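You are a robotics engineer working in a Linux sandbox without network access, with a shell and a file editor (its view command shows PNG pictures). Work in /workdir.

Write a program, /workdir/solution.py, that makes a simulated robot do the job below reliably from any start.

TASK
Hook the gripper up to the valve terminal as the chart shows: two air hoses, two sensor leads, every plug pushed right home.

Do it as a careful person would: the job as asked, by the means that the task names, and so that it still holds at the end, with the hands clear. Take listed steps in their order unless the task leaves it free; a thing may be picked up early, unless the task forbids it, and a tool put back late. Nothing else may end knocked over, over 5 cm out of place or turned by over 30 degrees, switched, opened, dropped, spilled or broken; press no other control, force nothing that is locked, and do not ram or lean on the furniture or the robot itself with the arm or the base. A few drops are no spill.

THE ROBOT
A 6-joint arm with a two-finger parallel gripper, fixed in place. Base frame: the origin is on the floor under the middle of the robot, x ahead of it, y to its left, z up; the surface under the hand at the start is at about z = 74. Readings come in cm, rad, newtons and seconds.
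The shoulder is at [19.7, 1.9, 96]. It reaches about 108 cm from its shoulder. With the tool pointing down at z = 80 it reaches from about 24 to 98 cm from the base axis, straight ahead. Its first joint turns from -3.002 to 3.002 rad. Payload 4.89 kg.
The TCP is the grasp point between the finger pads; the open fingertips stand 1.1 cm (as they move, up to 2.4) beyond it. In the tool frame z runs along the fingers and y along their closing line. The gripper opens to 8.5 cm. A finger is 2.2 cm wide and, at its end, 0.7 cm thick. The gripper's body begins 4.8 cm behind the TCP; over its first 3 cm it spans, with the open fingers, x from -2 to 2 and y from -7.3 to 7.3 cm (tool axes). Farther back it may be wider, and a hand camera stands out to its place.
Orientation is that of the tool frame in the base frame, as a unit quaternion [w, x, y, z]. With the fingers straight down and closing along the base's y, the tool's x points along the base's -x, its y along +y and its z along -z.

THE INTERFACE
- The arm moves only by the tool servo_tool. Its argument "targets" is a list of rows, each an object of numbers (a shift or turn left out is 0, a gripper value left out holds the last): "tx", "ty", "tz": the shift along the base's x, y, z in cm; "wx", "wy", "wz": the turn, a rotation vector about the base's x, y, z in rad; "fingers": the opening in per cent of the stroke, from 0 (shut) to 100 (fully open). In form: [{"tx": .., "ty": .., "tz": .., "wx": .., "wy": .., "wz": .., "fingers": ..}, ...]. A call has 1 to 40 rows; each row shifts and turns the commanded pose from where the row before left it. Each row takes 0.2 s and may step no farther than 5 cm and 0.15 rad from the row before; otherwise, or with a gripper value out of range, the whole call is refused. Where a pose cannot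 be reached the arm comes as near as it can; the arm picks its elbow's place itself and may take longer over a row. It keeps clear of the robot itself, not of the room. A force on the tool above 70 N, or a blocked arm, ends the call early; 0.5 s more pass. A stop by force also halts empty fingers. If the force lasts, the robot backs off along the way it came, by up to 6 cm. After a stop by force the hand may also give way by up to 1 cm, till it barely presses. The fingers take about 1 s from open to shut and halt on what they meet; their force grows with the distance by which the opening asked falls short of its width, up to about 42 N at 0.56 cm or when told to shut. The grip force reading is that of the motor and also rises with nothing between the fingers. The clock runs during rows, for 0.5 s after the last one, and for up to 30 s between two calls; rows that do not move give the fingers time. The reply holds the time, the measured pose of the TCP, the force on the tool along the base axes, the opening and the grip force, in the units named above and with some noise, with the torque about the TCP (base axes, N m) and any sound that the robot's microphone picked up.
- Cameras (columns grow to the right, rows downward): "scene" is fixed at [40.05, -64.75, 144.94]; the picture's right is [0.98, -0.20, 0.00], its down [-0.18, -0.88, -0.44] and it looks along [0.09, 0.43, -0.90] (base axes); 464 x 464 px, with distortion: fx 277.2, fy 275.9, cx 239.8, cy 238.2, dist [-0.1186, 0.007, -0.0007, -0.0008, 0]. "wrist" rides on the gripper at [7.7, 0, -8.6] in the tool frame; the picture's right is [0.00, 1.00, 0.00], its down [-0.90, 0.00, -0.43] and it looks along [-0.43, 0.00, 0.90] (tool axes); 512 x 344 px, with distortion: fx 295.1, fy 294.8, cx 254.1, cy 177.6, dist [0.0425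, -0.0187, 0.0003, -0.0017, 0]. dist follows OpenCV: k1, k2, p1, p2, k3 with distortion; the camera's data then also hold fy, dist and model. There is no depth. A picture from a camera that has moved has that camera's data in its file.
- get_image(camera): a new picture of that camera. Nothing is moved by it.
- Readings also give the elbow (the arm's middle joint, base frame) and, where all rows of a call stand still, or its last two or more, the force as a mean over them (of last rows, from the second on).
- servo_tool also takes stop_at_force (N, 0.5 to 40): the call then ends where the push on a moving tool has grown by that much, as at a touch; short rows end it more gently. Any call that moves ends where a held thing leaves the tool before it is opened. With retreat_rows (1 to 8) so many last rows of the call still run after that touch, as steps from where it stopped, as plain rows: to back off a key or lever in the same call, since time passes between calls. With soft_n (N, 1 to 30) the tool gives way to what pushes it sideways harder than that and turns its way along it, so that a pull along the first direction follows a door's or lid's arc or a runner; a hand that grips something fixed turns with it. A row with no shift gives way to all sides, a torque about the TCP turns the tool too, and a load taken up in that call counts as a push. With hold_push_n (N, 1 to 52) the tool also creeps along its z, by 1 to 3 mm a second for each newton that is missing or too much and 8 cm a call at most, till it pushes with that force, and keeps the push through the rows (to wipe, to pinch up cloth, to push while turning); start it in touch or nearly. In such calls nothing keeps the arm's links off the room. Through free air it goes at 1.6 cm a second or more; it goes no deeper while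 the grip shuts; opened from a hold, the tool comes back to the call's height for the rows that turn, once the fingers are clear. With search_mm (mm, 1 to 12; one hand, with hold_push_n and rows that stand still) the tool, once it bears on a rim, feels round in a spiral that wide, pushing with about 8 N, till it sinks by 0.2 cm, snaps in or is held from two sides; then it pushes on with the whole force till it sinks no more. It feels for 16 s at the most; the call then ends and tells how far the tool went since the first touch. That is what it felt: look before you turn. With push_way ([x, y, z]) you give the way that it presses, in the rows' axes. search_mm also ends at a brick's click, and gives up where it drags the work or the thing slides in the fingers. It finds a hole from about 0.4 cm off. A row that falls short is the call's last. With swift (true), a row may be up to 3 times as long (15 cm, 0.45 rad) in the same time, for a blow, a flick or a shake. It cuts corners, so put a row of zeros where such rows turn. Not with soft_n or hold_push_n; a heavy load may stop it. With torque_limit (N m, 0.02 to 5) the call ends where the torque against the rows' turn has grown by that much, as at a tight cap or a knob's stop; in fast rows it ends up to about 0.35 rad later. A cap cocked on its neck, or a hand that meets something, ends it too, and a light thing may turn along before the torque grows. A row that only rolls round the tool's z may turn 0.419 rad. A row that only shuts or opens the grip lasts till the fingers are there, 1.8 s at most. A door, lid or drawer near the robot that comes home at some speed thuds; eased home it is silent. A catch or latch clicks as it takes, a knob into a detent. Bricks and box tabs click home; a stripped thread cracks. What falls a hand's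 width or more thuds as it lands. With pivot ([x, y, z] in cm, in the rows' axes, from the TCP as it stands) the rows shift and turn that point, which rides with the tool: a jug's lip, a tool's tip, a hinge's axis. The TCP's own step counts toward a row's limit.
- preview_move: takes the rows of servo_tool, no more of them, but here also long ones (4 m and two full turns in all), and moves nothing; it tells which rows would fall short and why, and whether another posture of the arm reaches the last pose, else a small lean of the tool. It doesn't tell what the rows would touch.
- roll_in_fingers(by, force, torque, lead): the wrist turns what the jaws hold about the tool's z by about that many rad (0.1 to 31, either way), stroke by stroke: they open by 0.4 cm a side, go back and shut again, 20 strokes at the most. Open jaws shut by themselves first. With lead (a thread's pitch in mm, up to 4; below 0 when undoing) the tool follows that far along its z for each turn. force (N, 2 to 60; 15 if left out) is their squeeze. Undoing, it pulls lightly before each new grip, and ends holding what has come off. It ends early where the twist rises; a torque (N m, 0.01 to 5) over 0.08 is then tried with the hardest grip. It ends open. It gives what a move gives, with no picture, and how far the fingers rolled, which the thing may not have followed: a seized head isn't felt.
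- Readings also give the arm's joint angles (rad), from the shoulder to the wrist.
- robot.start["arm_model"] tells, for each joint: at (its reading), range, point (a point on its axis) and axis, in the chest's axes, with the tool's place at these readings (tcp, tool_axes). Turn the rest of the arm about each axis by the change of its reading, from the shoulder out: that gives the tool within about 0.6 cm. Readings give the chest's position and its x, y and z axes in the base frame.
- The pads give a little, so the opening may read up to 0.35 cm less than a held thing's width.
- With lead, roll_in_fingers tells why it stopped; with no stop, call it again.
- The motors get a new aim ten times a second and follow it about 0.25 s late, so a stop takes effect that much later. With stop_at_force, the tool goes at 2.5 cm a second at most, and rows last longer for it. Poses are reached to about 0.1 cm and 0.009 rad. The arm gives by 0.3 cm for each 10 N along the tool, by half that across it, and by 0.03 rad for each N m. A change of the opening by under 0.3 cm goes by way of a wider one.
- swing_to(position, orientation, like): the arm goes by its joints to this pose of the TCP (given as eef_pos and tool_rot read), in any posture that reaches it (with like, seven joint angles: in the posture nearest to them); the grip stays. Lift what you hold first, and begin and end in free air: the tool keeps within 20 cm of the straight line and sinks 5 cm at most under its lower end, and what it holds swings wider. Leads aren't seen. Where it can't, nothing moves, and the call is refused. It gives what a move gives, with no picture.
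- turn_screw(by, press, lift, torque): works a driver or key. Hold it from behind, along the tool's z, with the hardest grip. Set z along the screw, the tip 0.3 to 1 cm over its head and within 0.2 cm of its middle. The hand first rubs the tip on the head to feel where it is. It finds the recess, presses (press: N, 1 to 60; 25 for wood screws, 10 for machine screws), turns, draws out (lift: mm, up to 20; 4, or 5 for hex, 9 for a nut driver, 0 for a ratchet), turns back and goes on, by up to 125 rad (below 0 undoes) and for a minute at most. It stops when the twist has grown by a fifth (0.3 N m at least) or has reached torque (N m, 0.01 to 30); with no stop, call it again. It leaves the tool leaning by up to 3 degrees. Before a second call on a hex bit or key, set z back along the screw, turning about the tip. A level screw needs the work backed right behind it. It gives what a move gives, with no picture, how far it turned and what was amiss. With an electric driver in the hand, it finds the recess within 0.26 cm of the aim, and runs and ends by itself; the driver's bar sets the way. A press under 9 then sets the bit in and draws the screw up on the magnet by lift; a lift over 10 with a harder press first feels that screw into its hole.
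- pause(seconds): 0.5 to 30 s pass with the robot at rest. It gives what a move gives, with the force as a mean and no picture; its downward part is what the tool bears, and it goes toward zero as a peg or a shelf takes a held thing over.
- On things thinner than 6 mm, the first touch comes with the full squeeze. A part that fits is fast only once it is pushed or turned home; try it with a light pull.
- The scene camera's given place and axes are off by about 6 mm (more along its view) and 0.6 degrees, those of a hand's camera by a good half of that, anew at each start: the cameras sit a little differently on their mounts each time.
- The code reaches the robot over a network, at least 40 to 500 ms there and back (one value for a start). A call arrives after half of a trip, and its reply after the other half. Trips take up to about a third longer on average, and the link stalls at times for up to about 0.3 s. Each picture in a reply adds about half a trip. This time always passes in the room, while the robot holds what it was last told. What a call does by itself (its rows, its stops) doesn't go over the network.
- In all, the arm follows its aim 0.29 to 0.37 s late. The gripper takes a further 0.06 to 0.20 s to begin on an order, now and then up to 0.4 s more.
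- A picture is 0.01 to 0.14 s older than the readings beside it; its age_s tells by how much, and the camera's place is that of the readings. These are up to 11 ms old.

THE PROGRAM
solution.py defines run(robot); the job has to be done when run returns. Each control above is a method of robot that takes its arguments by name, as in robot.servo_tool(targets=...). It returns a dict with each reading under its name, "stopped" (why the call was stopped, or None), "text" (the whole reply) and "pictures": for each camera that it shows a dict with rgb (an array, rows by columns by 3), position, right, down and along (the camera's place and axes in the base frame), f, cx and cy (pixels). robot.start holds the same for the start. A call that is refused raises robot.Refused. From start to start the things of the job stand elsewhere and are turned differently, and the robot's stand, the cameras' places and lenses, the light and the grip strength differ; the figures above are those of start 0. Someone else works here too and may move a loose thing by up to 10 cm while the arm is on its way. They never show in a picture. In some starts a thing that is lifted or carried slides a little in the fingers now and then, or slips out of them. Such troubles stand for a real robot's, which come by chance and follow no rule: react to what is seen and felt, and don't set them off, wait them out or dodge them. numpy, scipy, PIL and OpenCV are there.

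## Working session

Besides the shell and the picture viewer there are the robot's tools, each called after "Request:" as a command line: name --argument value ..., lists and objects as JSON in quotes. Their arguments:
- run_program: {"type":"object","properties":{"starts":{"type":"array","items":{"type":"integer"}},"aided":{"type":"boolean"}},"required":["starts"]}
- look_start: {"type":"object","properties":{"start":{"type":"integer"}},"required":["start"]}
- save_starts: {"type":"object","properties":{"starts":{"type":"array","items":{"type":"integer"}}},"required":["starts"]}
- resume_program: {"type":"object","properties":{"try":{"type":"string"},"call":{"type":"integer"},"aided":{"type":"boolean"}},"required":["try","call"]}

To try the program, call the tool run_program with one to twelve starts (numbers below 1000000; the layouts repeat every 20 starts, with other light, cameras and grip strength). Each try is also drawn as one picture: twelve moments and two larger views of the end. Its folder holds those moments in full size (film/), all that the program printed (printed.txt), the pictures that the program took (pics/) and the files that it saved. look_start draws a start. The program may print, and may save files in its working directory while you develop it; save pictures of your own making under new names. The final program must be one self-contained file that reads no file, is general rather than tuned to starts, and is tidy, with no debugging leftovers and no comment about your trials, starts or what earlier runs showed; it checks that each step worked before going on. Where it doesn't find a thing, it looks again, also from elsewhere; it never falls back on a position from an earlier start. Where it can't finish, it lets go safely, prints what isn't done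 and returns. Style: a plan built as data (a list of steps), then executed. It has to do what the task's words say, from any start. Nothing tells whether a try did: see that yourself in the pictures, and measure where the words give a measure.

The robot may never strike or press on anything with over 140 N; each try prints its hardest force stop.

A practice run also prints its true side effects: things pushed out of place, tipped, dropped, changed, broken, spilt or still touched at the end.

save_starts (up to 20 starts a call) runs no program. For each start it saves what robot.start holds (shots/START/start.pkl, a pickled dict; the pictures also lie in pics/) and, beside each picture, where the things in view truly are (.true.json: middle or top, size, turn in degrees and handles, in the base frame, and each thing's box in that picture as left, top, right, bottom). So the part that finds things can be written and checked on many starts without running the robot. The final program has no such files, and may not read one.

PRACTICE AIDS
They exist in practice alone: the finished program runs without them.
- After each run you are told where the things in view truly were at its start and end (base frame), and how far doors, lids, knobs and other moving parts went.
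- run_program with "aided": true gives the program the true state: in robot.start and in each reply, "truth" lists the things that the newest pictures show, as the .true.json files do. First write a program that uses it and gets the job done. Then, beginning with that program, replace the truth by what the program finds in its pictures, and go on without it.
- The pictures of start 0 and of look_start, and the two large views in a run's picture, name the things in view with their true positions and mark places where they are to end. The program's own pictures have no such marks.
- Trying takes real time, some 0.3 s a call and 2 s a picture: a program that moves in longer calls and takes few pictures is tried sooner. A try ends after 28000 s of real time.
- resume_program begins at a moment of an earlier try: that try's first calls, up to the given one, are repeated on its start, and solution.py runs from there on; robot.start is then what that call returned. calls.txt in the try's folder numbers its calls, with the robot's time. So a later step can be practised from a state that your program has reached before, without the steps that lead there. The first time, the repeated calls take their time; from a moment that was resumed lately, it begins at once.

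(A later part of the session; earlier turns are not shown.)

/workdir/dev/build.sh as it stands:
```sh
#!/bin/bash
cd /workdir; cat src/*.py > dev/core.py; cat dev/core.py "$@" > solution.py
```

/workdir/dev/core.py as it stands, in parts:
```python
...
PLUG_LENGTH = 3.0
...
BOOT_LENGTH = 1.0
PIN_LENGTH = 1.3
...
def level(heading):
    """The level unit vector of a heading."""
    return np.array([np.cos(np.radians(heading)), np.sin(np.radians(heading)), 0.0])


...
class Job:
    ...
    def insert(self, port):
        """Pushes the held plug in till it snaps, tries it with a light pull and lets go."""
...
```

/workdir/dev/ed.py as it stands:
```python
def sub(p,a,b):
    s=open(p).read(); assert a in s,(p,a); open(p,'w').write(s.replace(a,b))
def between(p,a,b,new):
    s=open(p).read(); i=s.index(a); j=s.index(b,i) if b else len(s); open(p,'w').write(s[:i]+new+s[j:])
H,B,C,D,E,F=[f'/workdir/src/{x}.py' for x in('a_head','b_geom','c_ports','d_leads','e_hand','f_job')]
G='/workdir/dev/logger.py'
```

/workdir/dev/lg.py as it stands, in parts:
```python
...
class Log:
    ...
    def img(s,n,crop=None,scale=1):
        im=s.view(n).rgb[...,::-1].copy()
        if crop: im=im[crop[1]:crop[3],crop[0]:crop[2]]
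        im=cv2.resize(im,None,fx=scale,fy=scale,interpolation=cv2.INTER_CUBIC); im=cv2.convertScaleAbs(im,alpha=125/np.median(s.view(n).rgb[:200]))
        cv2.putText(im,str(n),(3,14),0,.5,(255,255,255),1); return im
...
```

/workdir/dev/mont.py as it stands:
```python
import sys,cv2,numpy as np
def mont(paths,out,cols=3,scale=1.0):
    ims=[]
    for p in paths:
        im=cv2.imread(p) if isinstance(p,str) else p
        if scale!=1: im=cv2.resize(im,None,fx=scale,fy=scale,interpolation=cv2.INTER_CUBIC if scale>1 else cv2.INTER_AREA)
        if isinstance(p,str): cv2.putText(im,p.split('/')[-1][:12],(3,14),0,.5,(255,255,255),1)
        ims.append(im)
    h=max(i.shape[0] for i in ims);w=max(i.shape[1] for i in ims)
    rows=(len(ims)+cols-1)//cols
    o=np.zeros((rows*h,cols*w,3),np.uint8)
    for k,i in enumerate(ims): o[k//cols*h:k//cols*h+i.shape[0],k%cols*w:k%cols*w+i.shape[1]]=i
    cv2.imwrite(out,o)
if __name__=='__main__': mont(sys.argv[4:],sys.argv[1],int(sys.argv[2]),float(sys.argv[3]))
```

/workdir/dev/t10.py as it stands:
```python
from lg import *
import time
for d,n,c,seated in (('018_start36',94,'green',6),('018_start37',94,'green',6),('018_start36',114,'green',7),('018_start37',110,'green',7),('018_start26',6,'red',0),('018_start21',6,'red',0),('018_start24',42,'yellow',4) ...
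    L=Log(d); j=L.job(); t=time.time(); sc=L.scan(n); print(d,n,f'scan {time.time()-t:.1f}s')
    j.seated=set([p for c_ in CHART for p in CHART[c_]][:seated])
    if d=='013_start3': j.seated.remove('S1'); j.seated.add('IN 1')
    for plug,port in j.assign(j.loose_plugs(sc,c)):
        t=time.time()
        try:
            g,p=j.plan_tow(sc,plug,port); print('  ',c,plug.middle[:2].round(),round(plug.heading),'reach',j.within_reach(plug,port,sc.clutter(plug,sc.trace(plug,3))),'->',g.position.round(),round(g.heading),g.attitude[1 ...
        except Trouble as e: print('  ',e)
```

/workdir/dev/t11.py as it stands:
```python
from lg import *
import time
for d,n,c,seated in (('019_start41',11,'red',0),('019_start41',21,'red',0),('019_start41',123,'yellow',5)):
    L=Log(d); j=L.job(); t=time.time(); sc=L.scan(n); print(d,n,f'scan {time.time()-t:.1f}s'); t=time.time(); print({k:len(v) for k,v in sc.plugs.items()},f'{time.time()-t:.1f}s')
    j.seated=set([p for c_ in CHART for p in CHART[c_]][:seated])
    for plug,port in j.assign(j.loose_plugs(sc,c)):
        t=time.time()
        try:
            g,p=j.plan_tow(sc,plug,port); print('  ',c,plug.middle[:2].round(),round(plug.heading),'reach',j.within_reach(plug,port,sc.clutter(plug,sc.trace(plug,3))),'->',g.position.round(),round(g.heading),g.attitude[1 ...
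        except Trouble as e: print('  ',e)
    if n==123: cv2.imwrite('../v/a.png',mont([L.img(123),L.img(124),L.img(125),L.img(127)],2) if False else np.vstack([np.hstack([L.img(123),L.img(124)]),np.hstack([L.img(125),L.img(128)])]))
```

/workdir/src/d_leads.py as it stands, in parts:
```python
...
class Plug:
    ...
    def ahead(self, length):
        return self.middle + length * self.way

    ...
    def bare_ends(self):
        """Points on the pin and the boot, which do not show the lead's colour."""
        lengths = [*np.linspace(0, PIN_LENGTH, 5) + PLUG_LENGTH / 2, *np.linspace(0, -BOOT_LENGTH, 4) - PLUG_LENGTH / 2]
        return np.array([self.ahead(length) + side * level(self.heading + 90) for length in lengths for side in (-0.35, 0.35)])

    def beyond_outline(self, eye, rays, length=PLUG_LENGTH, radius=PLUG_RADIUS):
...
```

View /workdir/v/a.png

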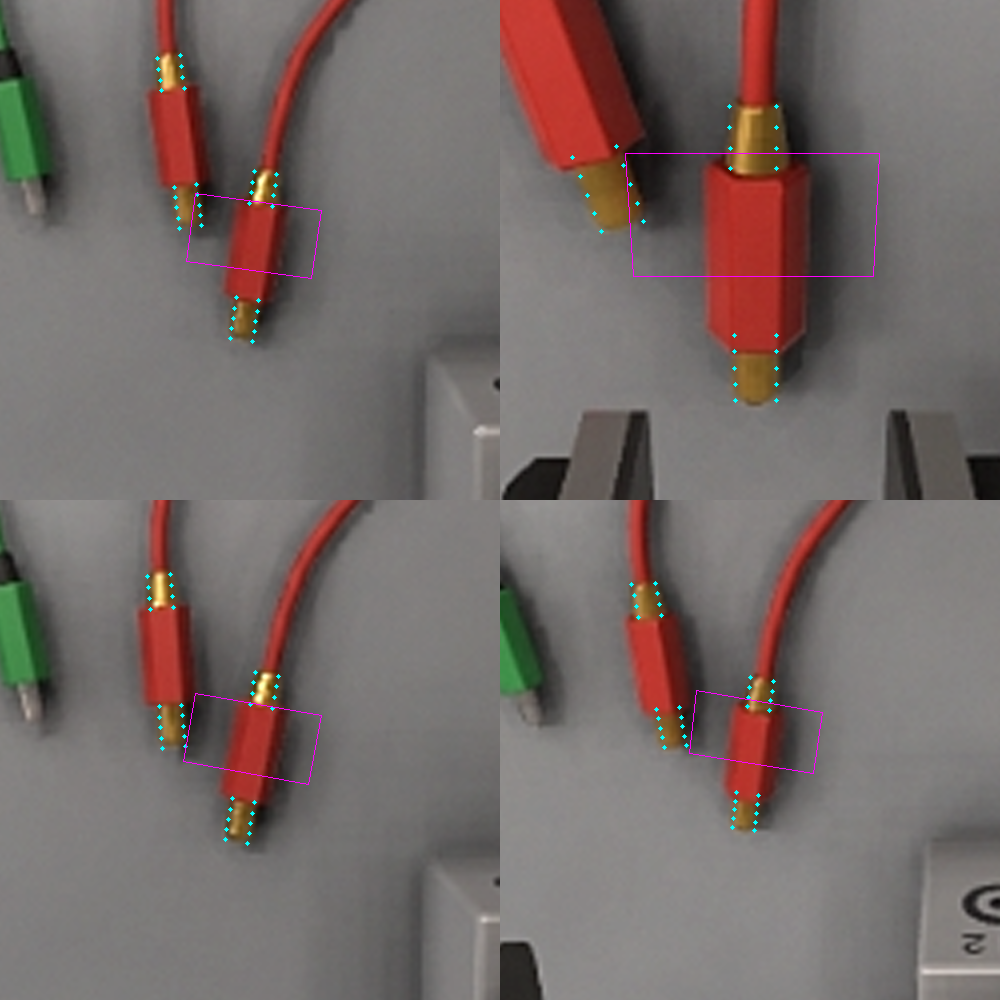

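```bash
cd /workdir/dev && cat > e21.py <<'E'
from ed import *
sub(D,'''        """Points on the pin and the boot, which do not show the lead's colour."""
        lengths = [*np.linspace(0, PIN_LENGTH, 5) + PLUG_LENGTH / 2, *np.linspace(0, -BOOT_LENGTH, 4) - PLUG_LENGTH / 2]
        return np.array([self.ahead(length) + side * level(self.heading + 90) for length in lengths for side in (-0.35, 0.35)])
''','''        """Points round the pin and the boot, which do not show the lead's colour."""
        pin = PLUG_LENGTH / 2 + np.linspace(0, PIN_LENGTH, 5)
        boot = -PLUG_LENGTH / 2 - np.linspace(0, BOOT_LENGTH, 4)
        aside = 0.6 * level(self.heading + 90)
        return np.array([self.ahead(length) + side * aside for length in (*pin, *boot) for side in (-1, 0, 1)])
''')
E
python3 e21.py && ./build.sh dev/logger.py && python3 t11.py && python3 t10.py
```

```text
019_start41 11 scan 0.4s
{'red': 2, 'blue': 0, 'yellow': 0, 'green': 2} 2.5s
   red [ -3. -24.] -8 reach False -> [ -3. -24.   2.] 12 (0, 0) 3.4 body [-5.  2.] 0.4s
   red [ -7. -26.] 7 reach True -> [ -7. -26.   2.] 7 (0, 0) 2.6 body [-4. -0.] 0.4s
019_start41 21 scan 0.3s
{'red': 2, 'blue': 0, 'yellow': 0, 'green': 2} 2.3s
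   red [ -3. -24.] -10 reach False -> [ -9. -22.   2.] -32 (0, 0) 1.6 cable [-3.  2.] 0.4s
   red [ -6. -26.] 4 reach True -> [ -6. -26.   2.] 4 (0, 0) 2.6 body [-4. -0.] 0.4s
019_start41 123 scan 0.2s
{'red': 2, 'blue': 2, 'yellow': 1, 'green': 0} 2.5s
   yellow [-20.  -2.] 113 reach False -> [-23.  -4.   3.] -41 (0, 0) 1.6 cable [ 4. 14.] 1.3s
018_start36 94 scan 0.3s
   green [ 13. -32.] 5 reach False -> [  6. -33.   2.] 3 (0, 0) 1.6 cable [-20.  -1.] 1.2s
   green [ -7. -38.] 6 reach True -> [ -7. -38.   2.] 6 (0, 0) 2.6 body [-4.  1.] 0.4s
018_start37 94 scan 0.4s
   green [ 11. -33.] 30 reach True -> [ 11. -34.   3.] 30 (10, 0) 2.6 body [-17.   1.] 0.7s
   green [-11. -35.] 93 reach True -> [-11. -35.   2.] 273 (0, 0) 2.6 body [-3. -3.] 0.2s
018_start36 114 scan 0.3s
   green [  3. -21.] -44 reach False -> [  3. -22.   3.] -4 (0, 24) 4.4 body [-11.  -1.] 0.2s
018_start37 110 scan 0.2s
   green [ -2. -22.] -63 reach False -> [ -1. -23.   3.] 117 (20, 0) 2.6 body [-6. -0.] 0.4s
018_start26 6 scan 0.3s
   red [  5. -23.] 5 reach False -> [ -3. -24.   2.] 3 (0, 0) 1.6 cable [-14.   3.] 0.8s
   red [  5. -28.] 3 reach False -> [  5. -28.   3.] 3 (10, 0) 2.6 body [-20.  -1.] 0.4s
018_start21 6 scan 0.3s
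   red [ 10. -25.] 15 reach False -> [  3. -26.   2.] -9 (0, 0) 1.6 cable [-17.   3.] 1.1s
   red [ 12. -30.] 15 reach False -> [  4. -31.   2.] -3 (0, 0) 1.6 cable [-19.   6.] 1.2s
018_start24 42 scan 0.3s
   yellow [17. 21.] 16 reach False -> [-2. 24.  2.] -12 (0, 0) 1.6 cable [-23.   5.] 1.8s
   yellow [16. 26.] 17 reach False -> [ 1. 28.  2.] -19 (0, 0) 1.6 cable [-23.   8.] 2.1s
015_start34 65 scan 0.3s
   yellow [13. 34.] -1 reach False -> [ 3. 34.  2.] -1 (0, 0) 1.6 cable [-20.   0.] 0.9s
   yellow [13. 39.] -1 reach False -> [-3. 39.  2.] 1 (0, 0) 1.6 cable [-20.  -0.] 0.9s
015_start28 91 scan 0.3s
   green [ 11. -30.] -33 reach False -> [ -7. -17.   2.] -1 (0, 0) 1.6 cable [-20.   0.] 1.5s
   green [  9. -33.] -34 reach False -> [  9. -33.   2.] -54 (0, 0) 3.4 body [-16.   5.] 0.6s
015_start28 35 scan 0.3s
   blue [ 4. 23.] 22 reach False -> [-5. 20.  2.] 24 (0, 0) 1.6 cable [-10.  -4.] 0.9s
   blue [ 2. 28.] 22 reach True -> [ 2. 28.  2.] 22 (0, 0) 2.6 body [-10.  -4.] 0.4s
```

Request:
run_program --starts '[100,101,102,104,105,106,107,108,109,110]'

```text
start 100: the program ran to its end; ended at 566 s after 291 calls; force stops 0; side effects: none; picture: runs/020_start100/film.png
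truly, at the start (base frame, cm): yellow sensor lead middle [59.4, -18.4, 74.3]; yellow plug middle [72.4, -23.4, 74.6], turned -121.0 degrees; yellow plug middle [69.9, -27.5, 74.6], turned -121.0 degrees; blue air hose middle [38.5, -17.7, 74.3]; blue plug middle [50.2, -20.5, 74.7], turned -115.0 degrees; blue plug middle [48.2, -24.9, 74.7], turned -115.0 degrees; red air hose middle [21.6, -38.1, 74.3]; red plug middle [33.4, -39.5, 74.7], turned -108.0 degrees; red plug middle [31.9, -44.1, 74.7], turned -108.0 degrees; green sensor lead middle [23.6, -52.9, 74.3]; green plug middle [30.0, -65.4, 74.6], turned -163.0 degrees; green plug middle [25.4, -66.8, 74.6], turned -163.0 degrees
truly, at the end (base frame, cm): yellow sensor lead middle [41.2, -32.0, 76.3]; yellow plug middle [59.4, -30.1, 78.5], turned -134.0 degrees; yellow plug middle [39.7, -49.8, 78.5], turned -135.0 degrees; blue air hose middle [40.4, -33.7, 76.9]; blue plug middle [54.3, -35.2, 78.5], turned -135.0 degrees; blue plug middle [42.3, -47.2, 78.5], turned -135.0 degrees; red air hose middle [40.5, -32.9, 76.5]; red plug middle [51.7, -37.7, 78.5], turned -135.0 degrees; red plug middle [44.8, -44.7, 78.5], turned -135.0 degrees; green sensor lead middle [39.3, -34.4, 77.0]; green plug middle [56.8, -32.6, 78.5], turned -134.0 degrees; green plug middle [37.2, -52.3, 78.5], turned -135.0 degrees; hook-up chart middle [72.9, -56.5, 92.8], turned -146.0 degrees
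All eight plugs are home.

start 101: the program ran to its end; ended at 692 s after 331 calls; force stops 0; side effects: none; picture: runs/020_start101/film.png
truly, at the start (base frame, cm): yellow sensor lead middle [88.6, -0.6, 74.3]; blue air hose middle [71.6, -5.0, 74.3]; blue plug middle [79.4, -14.2, 74.7], turned -151.0 degrees; blue plug middle [75.2, -16.5, 74.7], turned -151.0 degrees; red air hose middle [39.6, -51.0, 74.3]; red plug middle [49.2, -56.7, 74.7], turned -119.0 degrees; red plug middle [46.9, -60.9, 74.7], turned -119.0 degrees; green sensor lead middle [20.4, -43.0, 74.3]; green plug middle [33.4, -48.3, 74.6], turned -122.0 degrees; green plug middle [30.8, -52.4, 74.6], turned -122.0 degrees
truly, at the end (base frame, cm): yellow sensor lead middle [54.9, -23.8, 77.4]; yellow plug middle [70.0, -19.5, 78.5], turned -135.0 degrees; yellow plug middle [50.3, -39.1, 78.5], turned -135.0 degrees; blue air hose middle [50.9, -23.1, 76.8]; blue plug middle [64.9, -24.6, 78.5], turned -135.0 degrees; blue plug middle [52.9, -36.6, 78.5], turned -135.0 degrees; red air hose middle [52.4, -21.5, 76.4]; red plug middle [62.3, -27.1, 78.5], turned -135.0 degrees; red plug middle [55.4, -34.1, 78.5], turned -135.0 degrees; green sensor lead middle [49.7, -23.5, 76.5]; green plug middle [67.4, -22.0, 78.5], turned -135.0 degrees; green plug middle [47.8, -41.7, 78.5], turned -135.0 degrees; hook-up chart middle [86.9, -42.9, 92.8], turned -144.0 degrees
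All eight plugs are home.

start 102: the program ran to its end; ended at 626 s after 296 calls; force stops 0; side effects: none; picture: runs/020_start102/film.png
truly, at the start (base frame, cm): yellow sensor lead middle [69.2, -1.6, 74.3]; yellow plug middle [79.8, -6.9, 74.6], turned -97.0 degrees; blue air hose middle [53.1, -1.6, 74.2]; blue plug middle [63.9, -6.9, 74.7], turned -127.0 degrees; blue plug middle [61.0, -10.7, 74.7], turned -127.0 degrees; red air hose middle [31.2, -31.7, 74.5]; red plug middle [43.0, -34.2, 74.7], turned -112.0 degrees; red plug middle [40.9, -38.6, 74.7], turned -114.0 degrees; green sensor lead middle [30.8, -41.2, 74.3]; green plug middle [41.8, -49.9, 74.6], turned -138.0 degrees; green plug middle [38.1, -53.1, 74.6], turned -138.0 degrees
truly, at the end (base frame, cm): yellow sensor lead middle [53.2, -20.9, 76.9]; yellow plug middle [70.0, -19.5, 78.5], turned -135.0 degrees; yellow plug middle [50.3, -39.2, 78.5], turned -135.0 degrees; blue air hose middle [51.0, -22.9, 76.8]; blue plug middle [64.8, -24.5, 78.5], turned -134.0 degrees; blue plug middle [52.9, -36.6, 78.5], turned -136.0 degrees; red air hose middle [50.8, -22.6, 76.5]; red plug middle [62.3, -27.1, 78.5], turned -135.0 degrees; red plug middle [55.4, -34.1, 78.5], turned -135.0 degrees; green sensor lead middle [49.5, -23.6, 76.7]; green plug middle [67.4, -22.1, 78.5], turned -135.0 degrees; green plug middle [47.8, -41.7, 78.5], turned -135.0 degrees; hook-up chart middle [85.4, -43.6, 92.8], turned -124.0 degrees
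trying again: the plug slipped out of the fingers
All eight plugs are home.

start 104: the program ran to its end; ended at 1128 s after 472 calls; force stops 0; side effects: none; picture: runs/020_start104/film.png
truly, at the start (base frame, cm): yellow sensor lead middle [79.5, -16.2, 74.3]; yellow plug middle [86.9, -28.5, 74.6], turned -118.0 degrees; blue air hose middle [58.3, -8.2, 74.3]; blue plug middle [70.2, -7.7, 74.7], turned -99.0 degrees; blue plug middle [69.5, -12.4, 74.7], turned -99.0 degrees; red air hose middle [27.8, -39.2, 74.3]; red plug middle [39.7, -40.5, 74.7], turned -107.0 degrees; red plug middle [38.3, -45.0, 74.7], turned -107.0 degrees; green sensor lead middle [28.9, -54.8, 74.3]
truly, at the end (base frame, cm): yellow sensor lead middle [52.5, -20.8, 76.3]; yellow plug middle [70.0, -19.5, 78.5], turned -135.0 degrees; yellow plug middle [50.3, -39.2, 78.5], turned -136.0 degrees; blue air hose middle [52.7, -23.7, 77.3]; blue plug middle [52.9, -36.6, 78.5], turned -135.0 degrees; blue plug middle [64.9, -24.6, 78.5], turned -135.0 degrees; red air hose middle [51.1, -22.4, 76.3]; red plug middle [62.3, -27.2, 78.5], turned -135.0 degrees; red plug middle [55.4, -34.1, 78.4], turned -135.0 degrees; green sensor lead middle [50.0, -24.9, 77.1]; green plug middle [47.8, -41.7, 78.5], turned 45.0 degrees; green plug middle [67.4, -22.1, 78.4], turned -135.0 degrees; hook-up chart middle [76.3, -54.1, 92.8], turned -130.0 degrees
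trying again: the plug slipped out of the fingers
trying again: the plug slipped out of the fingers
trying again: the blue plug did not lie flat, so it is laid down and taken anew
trying again: the green lead would not come further
All eight plugs are home.

start 105: the program ran to its end; ended at 594 s after 292 calls; force stops 0; side effects: none; picture: runs/020_start105/film.png
truly, at the start (base frame, cm): yellow sensor lead middle [91.9, -9.0, 74.3]; blue air hose middle [71.8, -12.0, 74.3]; blue plug middle [82.6, -17.2, 74.7], turned -127.0 degrees; blue plug middle [79.7, -21.0, 74.7], turned -127.0 degrees; red air hose middle [38.5, -33.8, 74.3]; red plug middle [48.0, -40.9, 74.7], turned -138.0 degrees; red plug middle [44.5, -44.1, 74.7], turned -138.0 degrees; green sensor lead middle [36.9, -58.0, 74.3]; green plug middle [48.8, -65.4, 74.6], turned -132.0 degrees; green plug middle [45.5, -69.0, 74.6], turned -132.0 degrees
truly, at the end (base frame, cm): yellow sensor lead middle [58.9, -28.4, 76.3]; yellow plug middle [77.0, -26.6, 78.5], turned -134.0 degrees; yellow plug middle [57.4, -46.2, 78.5], turned -135.0 degrees; blue air hose middle [58.1, -30.1, 76.9]; blue plug middle [72.0, -31.7, 78.5], turned -135.0 degrees; blue plug middle [60.0, -43.7, 78.5], turned -136.0 degrees; red air hose middle [58.2, -29.4, 76.5]; red plug middle [69.4, -34.2, 78.5], turned -135.0 degrees; red plug middle [62.5, -41.1, 78.5], turned -135.0 degrees; green sensor lead middle [56.8, -31.6, 77.1]; green plug middle [74.5, -29.1, 78.5], turned -135.0 degrees; green plug middle [54.9, -48.8, 78.5], turned -135.0 degrees; hook-up chart middle [92.0, -55.6, 92.8], turned -133.0 degrees
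All eight plugs are home.

start 106: the program ran to its end; ended at 668 s after 342 calls; force stops 0; side effects: none; picture: runs/020_start106/film.png
truly, at the start (base frame, cm): yellow sensor lead middle [76.3, -21.9, 74.3]; yellow plug middle [88.4, -28.9, 74.6], turned -130.0 degrees; blue air hose middle [61.8, -25.6, 74.3]; blue plug middle [73.7, -27.2, 74.7], turned -109.0 degrees; blue plug middle [72.1, -31.8, 74.7], turned -109.0 degrees; red air hose middle [43.4, -59.9, 74.6]; green sensor lead middle [44.3, -66.7, 74.3]
truly, at the end (base frame, cm): yellow sensor lead middle [59.0, -35.3, 76.6]; yellow plug middle [77.1, -33.7, 78.5], turned -135.0 degrees; yellow plug middle [57.4, -53.3, 78.5], turned -135.0 degrees; blue air hose middle [57.9, -37.3, 76.9]; blue plug middle [72.0, -38.7, 78.5], turned -135.0 degrees; blue plug middle [60.0, -50.7, 78.5], turned -136.0 degrees; red air hose middle [58.2, -36.5, 76.5]; red plug middle [69.4, -41.3, 78.5], turned -135.0 degrees; red plug middle [62.5, -48.2, 78.5], turned -135.0 degrees; green sensor lead middle [56.6, -38.6, 77.3]; green plug middle [74.5, -36.2, 78.5], turned -134.0 degrees; green plug middle [54.9, -55.8, 78.5], turned -135.0 degrees; hook-up chart middle [87.6, -63.0, 92.8], turned -126.0 degrees
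All eight plugs are home.

start 107: the program ran to its end; ended at 631 s after 297 calls; force stops 0; side effects: none; picture: runs/020_start107/film.png
truly, at the start (base frame, cm): yellow sensor lead middle [80.8, -5.3, 74.3]; yellow plug middle [91.1, -14.8, 74.6], turned -142.0 degrees; yellow plug middle [87.3, -17.7, 74.6], turned -142.0 degrees; blue air hose middle [58.5, -15.1, 74.3]; blue plug middle [67.3, -23.2, 74.7], turned -144.0 degrees; blue plug middle [63.5, -26.0, 74.7], turned -144.0 degrees; red air hose middle [32.4, -41.1, 74.3]; red plug middle [40.4, -50.0, 74.7], turned -150.0 degrees; red plug middle [36.3, -52.4, 74.7], turned -150.0 degrees; green sensor lead middle [23.2, -60.6, 74.3]; green plug middle [37.1, -62.5, 74.6], turned -108.0 degrees; green plug middle [35.6, -67.1, 74.6], turned -108.0 degrees
truly, at the end (base frame, cm): yellow sensor lead middle [53.0, -28.4, 77.1]; yellow plug middle [50.3, -46.2, 78.5], turned -135.0 degrees; yellow plug middle [70.0, -26.6, 78.5], turned 45.0 degrees; blue air hose middle [51.2, -29.9, 76.8]; blue plug middle [64.9, -31.7, 78.5], turned -135.0 degrees; blue plug middle [52.9, -43.7, 78.5], turned -136.0 degrees; red air hose middle [51.2, -29.4, 76.5]; red plug middle [62.3, -34.2, 78.5], turned -135.0 degrees; red plug middle [55.4, -41.1, 78.5], turned -135.0 degrees; green sensor lead middle [50.5, -31.5, 77.8]; green plug middle [67.4, -29.1, 78.5], turned -135.0 degrees; green plug middle [47.8, -48.8, 78.6], turned 45.0 degrees; hook-up chart middle [79.1, -58.4, 92.8], turned -127.0 degrees
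All eight plugs are home.

start 108: the program ran to its end; ended at 965 s after 466 calls; force stops 1, the hardest at 70 N; side effects: none; picture: runs/020_start108/film.png
truly, at the start (base frame, cm): yellow sensor lead middle [82.7, -12.1, 74.3]; yellow plug middle [91.3, -23.1, 74.6], turned -152.0 degrees; yellow plug middle [87.1, -25.4, 74.6], turned -152.0 degrees; blue air hose middle [72.6, -28.4, 74.3]; blue plug middle [84.4, -30.9, 74.7], turned -113.0 degrees; blue plug middle [82.5, -35.3, 74.7], turned -113.0 degrees; red air hose middle [33.0, -44.5, 74.3]; red plug middle [44.2, -48.7, 74.7], turned -122.0 degrees; red plug middle [41.6, -52.8, 74.7], turned -122.0 degrees; green sensor lead middle [45.6, -65.1, 74.3]; green plug middle [50.4, -78.2, 74.6], turned -170.0 degrees; green plug middle [45.7, -79.1, 74.6], turned -170.0 degrees
truly, at the end (base frame, cm): yellow sensor lead middle [56.0, -39.2, 77.2]; yellow plug middle [53.8, -56.8, 78.5], turned -135.0 degrees; yellow plug middle [73.5, -37.2, 78.5], turned 45.0 degrees; blue air hose middle [54.4, -40.8, 76.9]; blue plug middle [68.4, -42.3, 78.5], turned -135.0 degrees; blue plug middle [56.4, -54.3, 78.5], turned -136.0 degrees; red air hose middle [54.5, -40.2, 76.5]; red plug middle [65.9, -44.8, 78.5], turned -135.0 degrees; red plug middle [58.9, -51.8, 78.5], turned -135.0 degrees; green sensor lead middle [55.0, -44.1, 78.0]; green plug middle [51.3, -59.4, 78.5], turned -135.0 degrees; green plug middle [71.0, -39.7, 78.5], turned -135.0 degrees; hook-up chart middle [85.2, -59.9, 92.8], turned -133.0 degrees
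trying again: the green lead would not come further
trying again: the green lead would not come further
trying again: the green plug did not lie flat, so it is laid down and taken anew
trying again: the plug did not snap into IN 2
All eight plugs are home.

start 109: the program ran to its end; ended at 618 s after 308 calls; force stops 0; side effects: none; picture: runs/020_start109/film.png
truly, at the start (base frame, cm): yellow sensor lead middle [67.0, -7.6, 74.3]; yellow plug middle [74.2, -19.6, 74.6], turned -159.0 degrees; yellow plug middle [69.7, -21.3, 74.6], turned -159.0 degrees; blue air hose middle [46.4, -9.9, 74.3]; blue plug middle [57.7, -13.8, 74.7], turned -121.0 degrees; blue plug middle [55.3, -18.0, 74.7], turned -120.0 degrees; red air hose middle [28.1, -32.0, 74.3]; red plug middle [34.5, -42.1, 74.7], turned -159.0 degrees; red plug middle [30.0, -43.8, 74.7], turned -159.0 degrees; green sensor lead middle [21.2, -46.1, 74.3]; green plug middle [32.0, -54.9, 74.6], turned -170.0 degrees; green plug middle [27.3, -55.7, 74.6], turned -170.0 degrees
truly, at the end (base frame, cm): yellow sensor lead middle [41.3, -24.8, 76.4]; yellow plug middle [59.4, -23.1, 78.5], turned -134.0 degrees; yellow plug middle [39.7, -42.7, 78.5], turned -136.0 degrees; blue air hose middle [40.5, -26.4, 76.9]; blue plug middle [54.3, -28.1, 78.5], turned -135.0 degrees; blue plug middle [42.3, -40.1, 78.5], turned -136.0 degrees; red air hose middle [40.7, -25.7, 76.5]; red plug middle [51.7, -30.7, 78.5], turned -135.0 degrees; red plug middle [44.8, -37.6, 78.5], turned -135.0 degrees; green sensor lead middle [38.3, -28.1, 76.6]; green plug middle [56.8, -25.6, 78.5], turned -135.0 degrees; green plug middle [37.2, -45.2, 78.5], turned -136.0 degrees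; hook-up chart middle [72.8, -46.4, 92.8], turned -123.0 degrees
All eight plugs are home.

start 110: the program ran to its end; ended at 733 s after 331 calls; force stops 0; side effects: none; picture: runs/020_start110/film.png
truly, at the start (base frame, cm): yellow sensor lead middle [84.2, -11.1, 74.3]; yellow plug middle [92.6, -19.4, 74.6], turned -115.0 degrees; yellow plug middle [90.5, -23.7, 74.6], turned -115.0 degrees; blue air hose middle [71.4, -14.8, 74.3]; blue plug middle [83.4, -14.4, 74.7], turned -99.0 degrees; blue plug middle [82.6, -19.1, 74.7], turned -99.0 degrees; red air hose middle [38.9, -43.3, 74.3]; red plug middle [50.4, -46.4, 74.7], turned -117.0 degrees; red plug middle [48.3, -50.7, 74.7], turned -117.0 degrees; green sensor lead middle [37.3, -73.7, 74.3]
truly, at the end (base frame, cm): yellow sensor lead middle [59.4, -29.1, 77.6]; yellow plug middle [57.4, -46.2, 78.5], turned -135.0 degrees; yellow plug middle [77.1, -26.6, 78.5], turned -135.0 degrees; blue air hose middle [57.9, -30.4, 76.9]; blue plug middle [72.0, -31.7, 78.5], turned -135.0 degrees; blue plug middle [60.0, -43.7, 78.5], turned -135.0 degrees; red air hose middle [58.0, -29.6, 76.4]; red plug middle [69.4, -34.2, 78.5], turned -135.0 degrees; red plug middle [62.5, -41.1, 78.5], turned -135.0 degrees; green sensor lead middle [56.4, -31.3, 77.1]; green plug middle [54.9, -48.8, 78.5], turned 45.0 degrees; green plug middle [74.5, -29.1, 78.5], turned -135.0 degrees; hook-up chart middle [89.3, -51.2, 92.8], turned -132.0 degrees
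All eight plugs are home.
```

```bash
cd /workdir && dev/sum.sh '020_*' 24
```

```text
== 020_start100: r✓ r✓ b✓ b✓ yt 
  y(4,25)h12>IN1#51 + [-7,27] h-6 tow [4,25] h12 lean10 roll-12 open2.6 by [-14,-3] g1.38
 y✓ y✓ gt g✓ g✓
== 020_start101: rc 
  r(-3,-24)h-9>CLOSE#11 + [-7,-26] h7 tow [-3,-24] h11 lean0 roll0 open3.4 by [-5,3] g1.54
 r✓ r✓ bt b✓ b✓ 
  y(9,34)h-26>IN1#65 + [12,38] h-24 tow [10,38] h-24 lean30 roll12 open2.6 by [-20,-3] g1.36
 yc y✓ y✓ g✓ g✓
== 020_start102: r✓ r✓ b✓ 
  b(-16,15)h77>OPEN#42 g1.61 stop 243.4 [-16.25,13.74,10.38] w 0.0 F [1.2,-0.9,-1.1] [] the held thing left !! carry 243.4 the plug slipped out of the fingers rest blue [-17,14.7,0.7] h45 r0
 b✓ yt y✓ y✓ gt g✓ g✓
== 020_start104: r✓ r✓ 
  b(-7,20)h36>B#26 + [-10,24] h36 g1.59 stop 193.3 [-6.97,19.8,6.99] w 0.0 F [0.4,-0.8,1.1] [] the held thing left !! carry 193.3 the plug slipped out of the fingers rest blue [-7,20.2,0.7] h36 r0
  b(-6,20)h35>B#32 + [-10,24] h37 g1.59 stop 231.8 [-14.95,19.95,10.61] w 0.02 F [-1,-0.3,0.2] ['heard: thud'] the held thing left !! carry 231.8 the plug slipped out of the fingers rest blue [-7,20.2,0.7] h35 r0
 bc bc 
  b(-12,19)h40>B#64 tow [-25,6] h-90 CABLE by [-0,6] g0.44/21N
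 b✓ 
  b(-20,4,z1.1 r-7)h112>OPEN#85 tow [-20,4] h292 by [7,-19] g1.38
  b(-14,-5,z1.2 r-10)h125>OPEN#94 tow [-15,-5] h85 lean0 roll0 open4.4 by [-2,-3] g1.42
  b(-16,-9,z1.1 r-14)h138>OPEN#99 g1.39 ez0.16 rest blue [-17,-9,0.7] h45 r0
  b(-19,-7,z1.1 r-4)h119>OPEN#106 g1.6 stop 698.5 [-2.54,8.47,7.02] w 1.39 F [0,0.7,-0.2] ['the tool went since the first touch: [0.44,-0.59,0.47]'] it sank and bears NOSNAP#113 6.7s [-0.24,-0.03,0.67] SNAP STRAIGHTENED
 yc y✓ y✓ gt 
  g(-7,-32)h64>S2#141 + [7,-32] h18 tow [6,-32] h18 lean10 roll0 open2.6 by [-15,9] g1.46 stop 971.8 [3.84,-30.1,4.08] w 0.0 F [-0.6,-0.4,0.8] [] the held thing left !! tow 975.6 the green lead would not come further
 g✓ g✓
== 020_start105: r✓ r✓ b✓ b✓ yc y✓ y✓ gt g✓ g✓
== 020_start106: r(5,-23)h5>CLOSE#6 + [5,-28] h3 tow [5,-28] h3 lean10 roll0 open2.6 by [-20,-1] g1.58
 rc r✓ r✓ b✓ b✓ 
  y(4,22)h5>IN1#56 + [3,27] h6 tow [3,27] h6 lean10 roll0 open2.6 by [-11,-1] g1.47
 yc y✓ y✓ gt gt g✓ g✓
== 020_start107: r✓ r✓ b✓ b✓ yt 
  y(-9,31)h-54>IN1#51 + [5,34] h-6 tow [4,34] h-6 lean10 roll0 open2.6 by [-8,1] g1.49
 y✓ y✓ gt g✓ g✓
== 020_start108: r✓ r✓ bt bc b✓ b✓ yt yt y✓ y✓ 
  g(11,-30)h-32>S2#82 + [9,-33] h-34 tow [9,-33] h-54 lean0 roll0 open3.4 by [-16,5] g1.48
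  g(-8,-29)h-51>S2#87 + [11,-30] h-30 tow [11,-30] h110 lean20 roll-12 open4.4 by [-19,-6] g1.08 ez0.2 stop 559.9 [11.15,-30.44,4.1] w 0.0 F [0,0.1,-0.1] [] the held thing left !! tow 562.7 the green lead would not come further
 g✓ 
  g(2,-20)h-46>IN2#100 tow [1,-21] h94 lean20 roll-12 open4.4 by [-11,-0] stop 656.6 [1.21,-21.21,3.9] w 0.0 F [-2.7,0.6,3.4] [] the force on the tool passed its limit at 70 N (the readi g0.0 ez0.74
  g(1,-21)h-43>IN2#105 tow [2,-22] h97 lean20 roll0 open4.4 by [-14,3] g1.68 stop 694.8 [1.09,-21.84,3.44] w 1.46 F [-10.3,-3.2,10] [] guard !! tow 697.8 the green lead would not come further
  g(-0,-21)h-54>IN2#110 tow [-0,-22] h106 lean20 roll0 open3.4 by [-11,1] g1.53
  g(-10,-20,z1.2 r-10)h-107>IN2#115 g1.4 rest green [-9.5,-19.5,0.7] h-45 r0
  g(-9,-20,z1.1 r13)h-78>IN2#122 g1.48 NOSNAP#129 18.2s [-0.88,-0.17,0.53] NOSNAP#130 18.2s [-0.89,-0.12,0.68] !! insert 860.2 the plug did not snap into IN 2 rest green [-9.5,-19.5,0.7] h-45 r0
  g(-10,-20,z1.1 r-19)h-50>IN2#132 tow [-10,-19] h-50 by [-3,3] g1.34 ez-0.19
  g(-13,-16,z1.1 r-21)h-48>IN2#137 g1.48 SNAP
== 020_start109: r✓ r✓ b✓ b✓ 
  y(5,24)h-24>IN1#46 + [7,29] h-22 tow [6,29] h-22 lean20 roll0 open2.6 by [-13,5] g1.5
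  y(5,24)h-24>IN1#51 + [-6,34] h-36 tow [4,25] h-24 lean30 roll0 open2.6 by [-11,2] g1.5
 y✓ y✓ gt gt g✓ g✓
== 020_start110: r✓ r✓ b✓ b✓ 
  y(6,27)h19>IN1#46 + [4,32] h19 tow [4,31] h19 lean10 roll0 open2.6 by [-13,-5] g1.48
  y(-4,21)h-26>IN1#51 + [6,27] h15 tow [5,27] h15 lean20 roll0 open2.6 by [-11,0] g1.52
 yc y✓ 
  y(-10,15)h78>S1#73 g1.48 ez-0.2 SNAP
 gt gt g✓ g✓
```

```bash
cd /workdir && ls runs/020_start108 | head -20; grep -n -B8 -A8 "70 N" runs/020_start108/log.txt | cut -c1-260; grep -n -E " 6(4[0-9]|5[0-9]|6[0-3])\.[0-9]" runs/020_start108/calls.txt | cut -c1-220 | head -20; cd dev; cat > t13.py <<'E'
from lg import *
L=Log('020_start108')
print([(n,e['k'],e.get('tag'),e.get('t')) for n,e in enumerate(L.ev) if 96<=n<=110])
cv2.imwrite('../v/a.png',np.vstack([np.hstack([L.img(87),L.img(91)]),np.hstack([L.img(101),L.img(104)]),np.hstack([L.img(106),L.img(109)])]))
E
python3 t13.py
```

```text
calls.txt
film
film.png
log.pkl
log.txt
pics
printed.txt
solution.py
53-   !! tow 562.7 the green lead would not come further
54-t572 find green [-7.8, -28.7, 0.7] h-53 r0 -> S2 pics [92]
55-   + [11.0, -29.0] h-38
56-   grip 1.48 err [0.02, 0.14, 0.05] F [-0.6, 0.2, 0.6] pic 97
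57-   carried 1.47 err [0.09, -0.05, 0.16] pic 98
58-   press True 6.0s off [0.17, -0.02, 0.21] w 1.47 pic 99
59-t640 find green [1.7, -20.1, 0.7] h-46 r0 -> IN 2 pics [100]
60-   tow [1.0, -21.0] h94 lean20 roll-12 open4.4 by [-11.0, -0.0]
61:      stop 656.6 [1.21, -21.21, 3.9] w 0.0 F [-2.7, 0.6, 3.4] [] stopped in row 1: the force on the tool passed its limit at 70 N (the readi
62-   grip 0.0 err [-0.31, 0.08, 0.74] F [-1.5, 2.3, 3.4] pic 104
63-t676 find green [1.4, -20.9, 0.7] h-43 r0 -> IN 2 pics [105]
64-   tow [2.0, -22.0] h97 lean20 roll0 open4.4 by [-14.0, 3.0]
65-   grip 1.68 err [-0.19, 0.25, 0.08] F [-6.7, 0.9, 5.8] pic 109
66-      stop 694.8 [1.09, -21.84, 3.44] w 1.46 F [-10.3, -3.2, 10.0] [] stopped in row 2: the force on the tool changed by as much as was asked; th
67-   !! tow 697.8 the green lead would not come further
68-t708 find green [-0.2, -21.1, 0.7] h-54 r0 -> IN 2 pics [110]
69-   tow [-0.0, -22.0] h106 lean20 roll0 open3.4 by [-11.0, 1.0]
314:314 640.0 s get_image
315:315 646.9 s servo_tool
316:316 648.7 s servo_tool
317:317 651.4 s servo_tool
318:318 655.1 s servo_tool
319:319 656.6 s servo_tool
320:320 656.8 s get_image
321:321 658.4 s servo_tool
322:322 663.7 s servo_tool
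[(96, 'pic', 'pick', 579.5), (97, 'pic', 'close_on', 586.9), (98, 'pic', 'carry', 619.6), (99, 'pic', 'carry', 627.4), (100, 'pic', 'scan', 636.1), (101, 'pic', 'scan', 638.0), (102, 'pic', 'scan', 639.9), (103, 'scan', None, None), (104, 'pic', 'close_on', 656.6), (105, 'pic', 'scan', 673.0), (106, 'pic', 'scan', 674.7), (107, 'pic', 'scan', 676.5), (108, 'scan', None, None), (109, 'pic', 'close_on', 693.1), (110, 'pic', 'scan', 703.7)]
```

View /workdir/v/a.png

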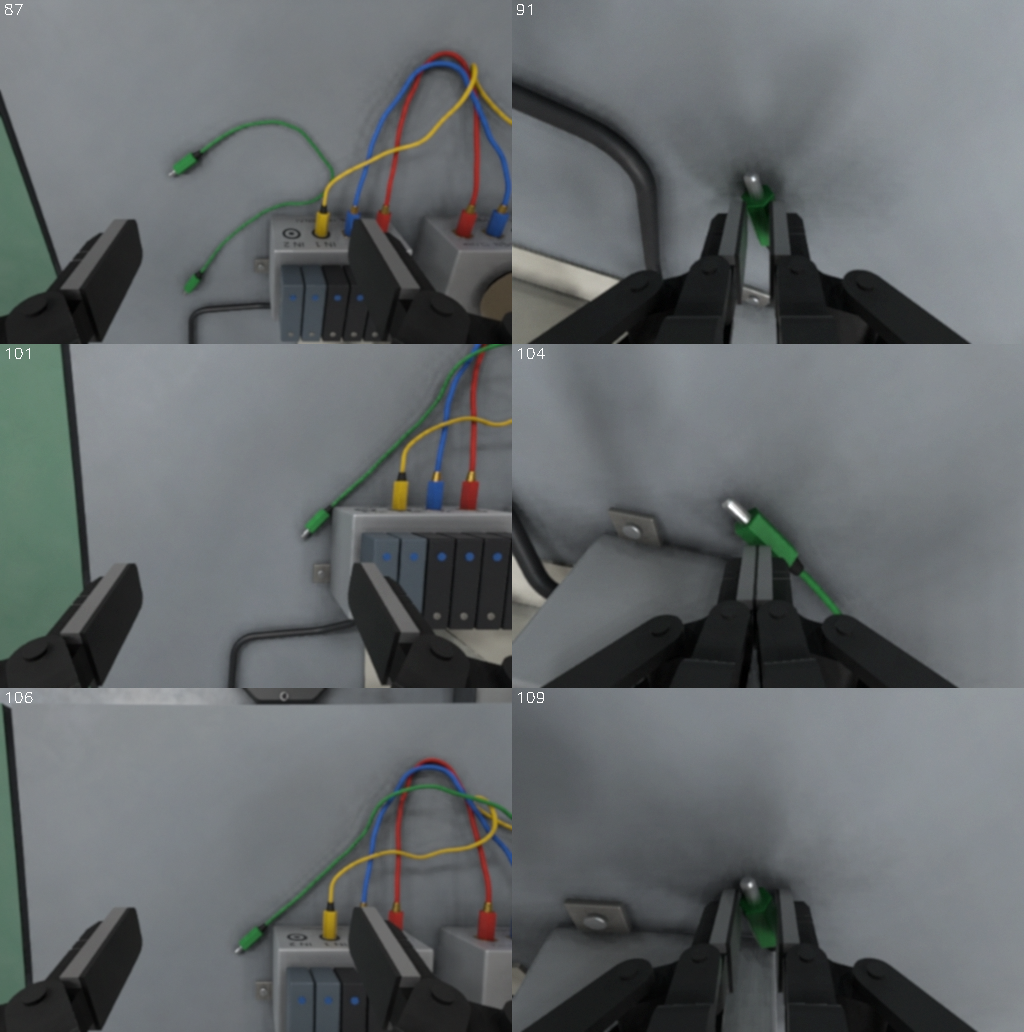

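```bash
cd /workdir && head -30 runs/020_start100/log.txt | cut -c1-150; sed -n 18,40p runs/020_start100/calls.txt; grep -n "grip" runs/020_start100/log.txt | head -12; python3 - <<'E'
import sys; sys.path.insert(0,'dev')
from lg import *
L=Log('020_start100')
print([(n,e.get('tag'),e.get('t')) for n,e in enumerate(L.ev) if e.get('tag')=='close_on'])
E
```

```text
t30 find red [-13.0, -9.4, 0.7] h27 r0 -> CLOSE pics [10]
   + [-11.0, -14.0] h26
   grip 1.62 err [0.07, -0.03, 0.05] F [-0.2, -1.9, 1.3] pic 15
   carried 1.62 err [-0.02, 0.04, 0.05] pic 16
   press True 4.9s off [0.31, -0.04, 0.11] w 1.62 pic 17
t81 find red [-11.0, -12.2, 0.7] h-55 r0 -> A pics [18]
   grip 1.59 err [0.01, -0.06, 0.06] F [-0.9, -0.4, 1.2] pic 23
   carried 1.59 err [0.07, -0.14, -0.04] pic 24
   press True 5.0s off [0.17, -0.02, 0.17] w 1.59 pic 25
t137 find blue [-13.0, 11.3, 0.7] h20 r0 -> B pics [30]
   + [-15.0, 16.0] h20
   grip 1.62 err [0.0, 0.03, 0.03] F [-0.7, -0.2, 0.7] pic 35
   carried 1.56 err [-0.08, -0.13, -0.02] pic 36
   press True 4.6s off [0.24, -0.01, 0.03] w 1.56 pic 37
t190 find blue [-14.7, 14.1, 0.7] h72 r0 -> OPEN pics [38]
   grip 1.59 err [-0.03, 0.02, 0.07] F [0.1, 0.1, 1.9] pic 43
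   carried 1.59 err [0.07, -0.02, 0.11] pic 44
   press True 4.8s off [0.17, -0.02, 0.16] w 1.59 pic 45
t238 find yellow [4.2, 24.9, 0.7] h13 r0 -> IN 1 pics [46]
   + [3.0, 30.0] h14
   tow [3.0, 30.0] h14 by [-11.0, -3.0]
   grip 1.47 err [-0.02, -0.03, 0.05] F [0.5, 0.6, 2.1] pic 50
t270 find yellow [4.3, 24.9, 0.7] h12 r0 -> IN 1 pics [51]
   + [-7.0, 27.0] h-6
   tow [4.0, 25.0] h12 lean10 roll-12 open2.6 by [-14.0, -3.0]
   grip 1.38 err [-0.01, 0.04, -0.02] F [0.2, -0.5, 0.4] pic 55
t302 find yellow [-9.1, 22.1, 0.7] h27 r0 -> IN 1 pics [56]
   + [-8.0, 27.0] h21
   grip 1.48 err [0.11, 0.01, 0.04] F [-0.3, -1.5, 0.8] pic 61
   carried 1.48 err [0.02, 0.03, 0.03] pic 62
18 21.8 s servo_tool
19 21.8 s get_image
20 26.8 s servo_tool
21 26.9 s get_image
22 28.4 s servo_tool
23 28.5 s get_image
24 30.1 s servo_tool
25 30.1 s get_image
26 34.6 s servo_tool
27 36.4 s servo_tool
28 36.4 s get_image
29 39.3 s servo_tool
30 42.4 s servo_tool
31 43.7 s servo_tool
32 43.7 s get_image
33 47.9 s servo_tool
34 49.6 s servo_tool
35 56.3 s servo_tool
36 61.5 s servo_tool
37 64.1 s servo_tool
38 64.2 s get_image
39 65.8 s servo_tool
40 70.7 s servo_tool
3:   grip 1.62 err [0.07, -0.03, 0.05] F [-0.2, -1.9, 1.3] pic 15
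7:   grip 1.59 err [0.01, -0.06, 0.06] F [-0.9, -0.4, 1.2] pic 23
12:   grip 1.62 err [0.0, 0.03, 0.03] F [-0.7, -0.2, 0.7] pic 35
16:   grip 1.59 err [-0.03, 0.02, 0.07] F [0.1, 0.1, 1.9] pic 43
22:   grip 1.47 err [-0.02, -0.03, 0.05] F [0.5, 0.6, 2.1] pic 50
26:   grip 1.38 err [-0.01, 0.04, -0.02] F [0.2, -0.5, 0.4] pic 55
29:   grip 1.48 err [0.11, 0.01, 0.04] F [-0.3, -1.5, 0.8] pic 61
33:   grip 1.48 err [0.02, 0.09, 0.05] F [-0.4, 0.1, 2.0] pic 69
39:   grip 1.48 err [0.09, -0.12, 0.05] F [-1.0, 0.2, 1.2] pic 76
42:   grip 1.46 err [0.03, -0.0, 0.05] F [-0.9, 0.5, 1.9] pic 82
46:   grip 1.49 err [0.05, -0.02, 0.08] F [0.0, 0.9, 2.1] pic 90
[(15, 'close_on', 43.7), (23, 'close_on', 95.6), (35, 'close_on', 149.9), (43, 'close_on', 205.1), (50, 'close_on', 252.8), (55, 'close_on', 284.2), (61, 'close_on', 315.5), (69, 'close_on', 378.7), (76, 'close_on', 428.3), (82, 'close_on', 458.1), (90, 'close_on', 530.0)]
```

```bash
cd /workdir && cat > solution.py <<'E'
def run(robot):
    for w in (0, 0.6, 0.75, 0.9, 1.05, 1.2, 0):
        robot.servo_tool(targets=[{"fingers": 2.6 / 8.5 * 100}])
        t = robot.pause(seconds=0.5)["t"]
        r = robot.servo_tool(targets=[{"fingers": w / 8.5 * 100}])
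        p = robot.pause(seconds=1)
        print(w, round(r["t"] - t, 2), r["grip_width"], r["grip_force"], p["grip_width"], p["grip_force"], r["force"])
E
grep -n -E " (31[45]\.[0-9]) s" runs/020_start100/calls.txt
```

```text
174:174 314.2 s servo_tool
175:175 315.5 s servo_tool
176:176 315.6 s get_image
```

Request:
resume_program --try "020_start100" --call 30

```text
start 100: the program ran to its end; ended at 81 s after 28 calls; force stops 0; side effects: gt red a is still touched; picture: runs/021_start100/film.png
truly, at the start (base frame, cm): yellow sensor lead middle [59.4, -18.4, 74.3]; yellow plug middle [72.4, -23.4, 74.6], turned -121.0 degrees; yellow plug middle [69.9, -27.5, 74.6], turned -121.0 degrees; blue air hose middle [38.5, -17.7, 74.3]; blue plug middle [50.2, -20.5, 74.7], turned -115.0 degrees; blue plug middle [48.2, -24.9, 74.7], turned -115.0 degrees; red air hose middle [21.6, -38.1, 74.3]; red plug middle [33.4, -39.5, 74.7], turned -108.0 degrees; red plug middle [31.9, -44.1, 74.7], turned -108.0 degrees; green sensor lead middle [23.6, -52.9, 74.3]; green plug middle [30.0, -65.4, 74.6], turned -163.0 degrees; green plug middle [25.4, -66.8, 74.6], turned -163.0 degrees
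truly, at the end (base frame, cm): yellow sensor lead middle [59.4, -18.4, 74.3]; yellow plug middle [72.4, -23.4, 74.6], turned -121.0 degrees; yellow plug middle [69.9, -27.5, 74.6], turned -121.0 degrees; blue air hose middle [38.5, -17.7, 74.3]; blue plug middle [50.2, -20.5, 74.7], turned -115.0 degrees; blue plug middle [48.2, -24.9, 74.7], turned -115.0 degrees; red air hose middle [21.6, -38.1, 74.3]; red plug middle [33.4, -39.6, 74.7], turned -109.0 degrees; red plug middle [31.9, -44.1, 74.7], turned -108.0 degrees; green sensor lead middle [23.6, -52.9, 74.3]; green plug middle [30.0, -65.4, 74.6], turned -163.0 degrees; green plug middle [25.4, -66.8, 74.6], turned -163.0 degrees; hook-up chart middle [72.9, -56.5, 92.8], turned -146.0 degrees
0 1.5 1.59 25.7 1.59 26.0 [-0.2, 0.4, 1.3]
0.6 1.3 1.61 19.9 1.61 20.0 [-0.4, -1.6, 1.3]
0.75 1.9 1.62 18.7 1.62 18.4 [-0.1, 0.2, -0.3]
0.9 2.0 1.59 15.0 1.59 14.7 [0.1, -0.2, 0.0]
1.05 1.9 1.61 13.5 1.61 12.4 [1.0, -0.7, 0.3]
1.2 1.3 1.59 8.8 1.59 8.7 [-0.1, 0.8, 2.3]
0 1.3 1.62 26.2 1.62 25.5 [-0.4, -0.3, 0.0]
```

```bash
cd /workdir && grep -h -o -E "grip [0-9.]+/[0-9]+N" runs/01[89]_*/log.txt runs/020_*/log.txt | sort | uniq -c | awk '{printf "%s x%s; ",$3,$1}'; echo; grep -h -B1 -E "^   grip" runs/019_*/log.txt runs/020_*/log.txt | grep -A1 "tow.*lean" | grep -v "^--" | paste - - | sed -E 's/.*(lean[0-9]+ roll-?[0-9]+ open[0-9.]+).*grip ([0-9.\/N]+).*/\1 \2/' | sort | uniq -c
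```

```text
0.25/21N x1; 0.27/31N x1; 0.28/32N x1; 0.29/32N x1; 0.33/3N x1; 0.34/4N x1; 0.34/5N x2; 0.34/7N x1; 0.35/3N x1; 0.35/5N x1; 0.35/7N x1; 0.36/3N x2; 0.36/5N x3; 0.36/6N x2; 0.36/8N x1; 0.37/3N x1; 0.37/4N x1; 0.37/5N x3; 0.38/3N x1; 0.38/4N x2; 0.39/2N x1; 0.39/4N x1; 0.39/5N x1; 0.4/29N x1; 0.4/4N x1; 0.41/2N x1; 0.42/10N x2; 0.42/7N x1; 0.43/5N x1; 0.43/8N x1; 0.44/21N x1; 0.44/7N x4; 0.45/10N x1; 0.45/8N x1; 0.49/7N x1; 0.5/10N x1; 0.5/6N x1; 0.5/7N x1; 0.51/7N x1; 
      1 lean0 roll0 open2.4 0.39/4N
      1 lean0 roll0 open3.4 1.48
      1 lean0 roll0 open3.4 1.54
      1 lean0 roll0 open4.4 1.42
      1 lean0 roll0 open4.4 1.59
      1 lean0 roll12 open2.6 1.39
      1 lean10 roll-12 open2.6 1.38
      2 lean10 roll0 open2.6 1.45
      1 lean10 roll0 open2.6 1.46
      3 lean10 roll0 open2.6 1.47
      2 lean10 roll0 open2.6 1.48
      2 lean10 roll0 open2.6 1.49
      1 lean10 roll0 open2.6 1.58
      1 lean20 roll-12 open4.4 1.08
      1 lean20 roll0 open2.6 1.45
      1 lean20 roll0 open2.6 1.47
      1 lean20 roll0 open2.6 1.5
      1 lean20 roll0 open2.6 1.52
      1 lean20 roll0 open2.6 1.6
      1 lean20 roll0 open3.4 1.53
      1 lean20 roll0 open4.4 1.68
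      2 lean30 roll0 open2.6 1.5
      1 lean30 roll0 open2.6 1.53
      1 lean30 roll12 open2.6 1.36
```

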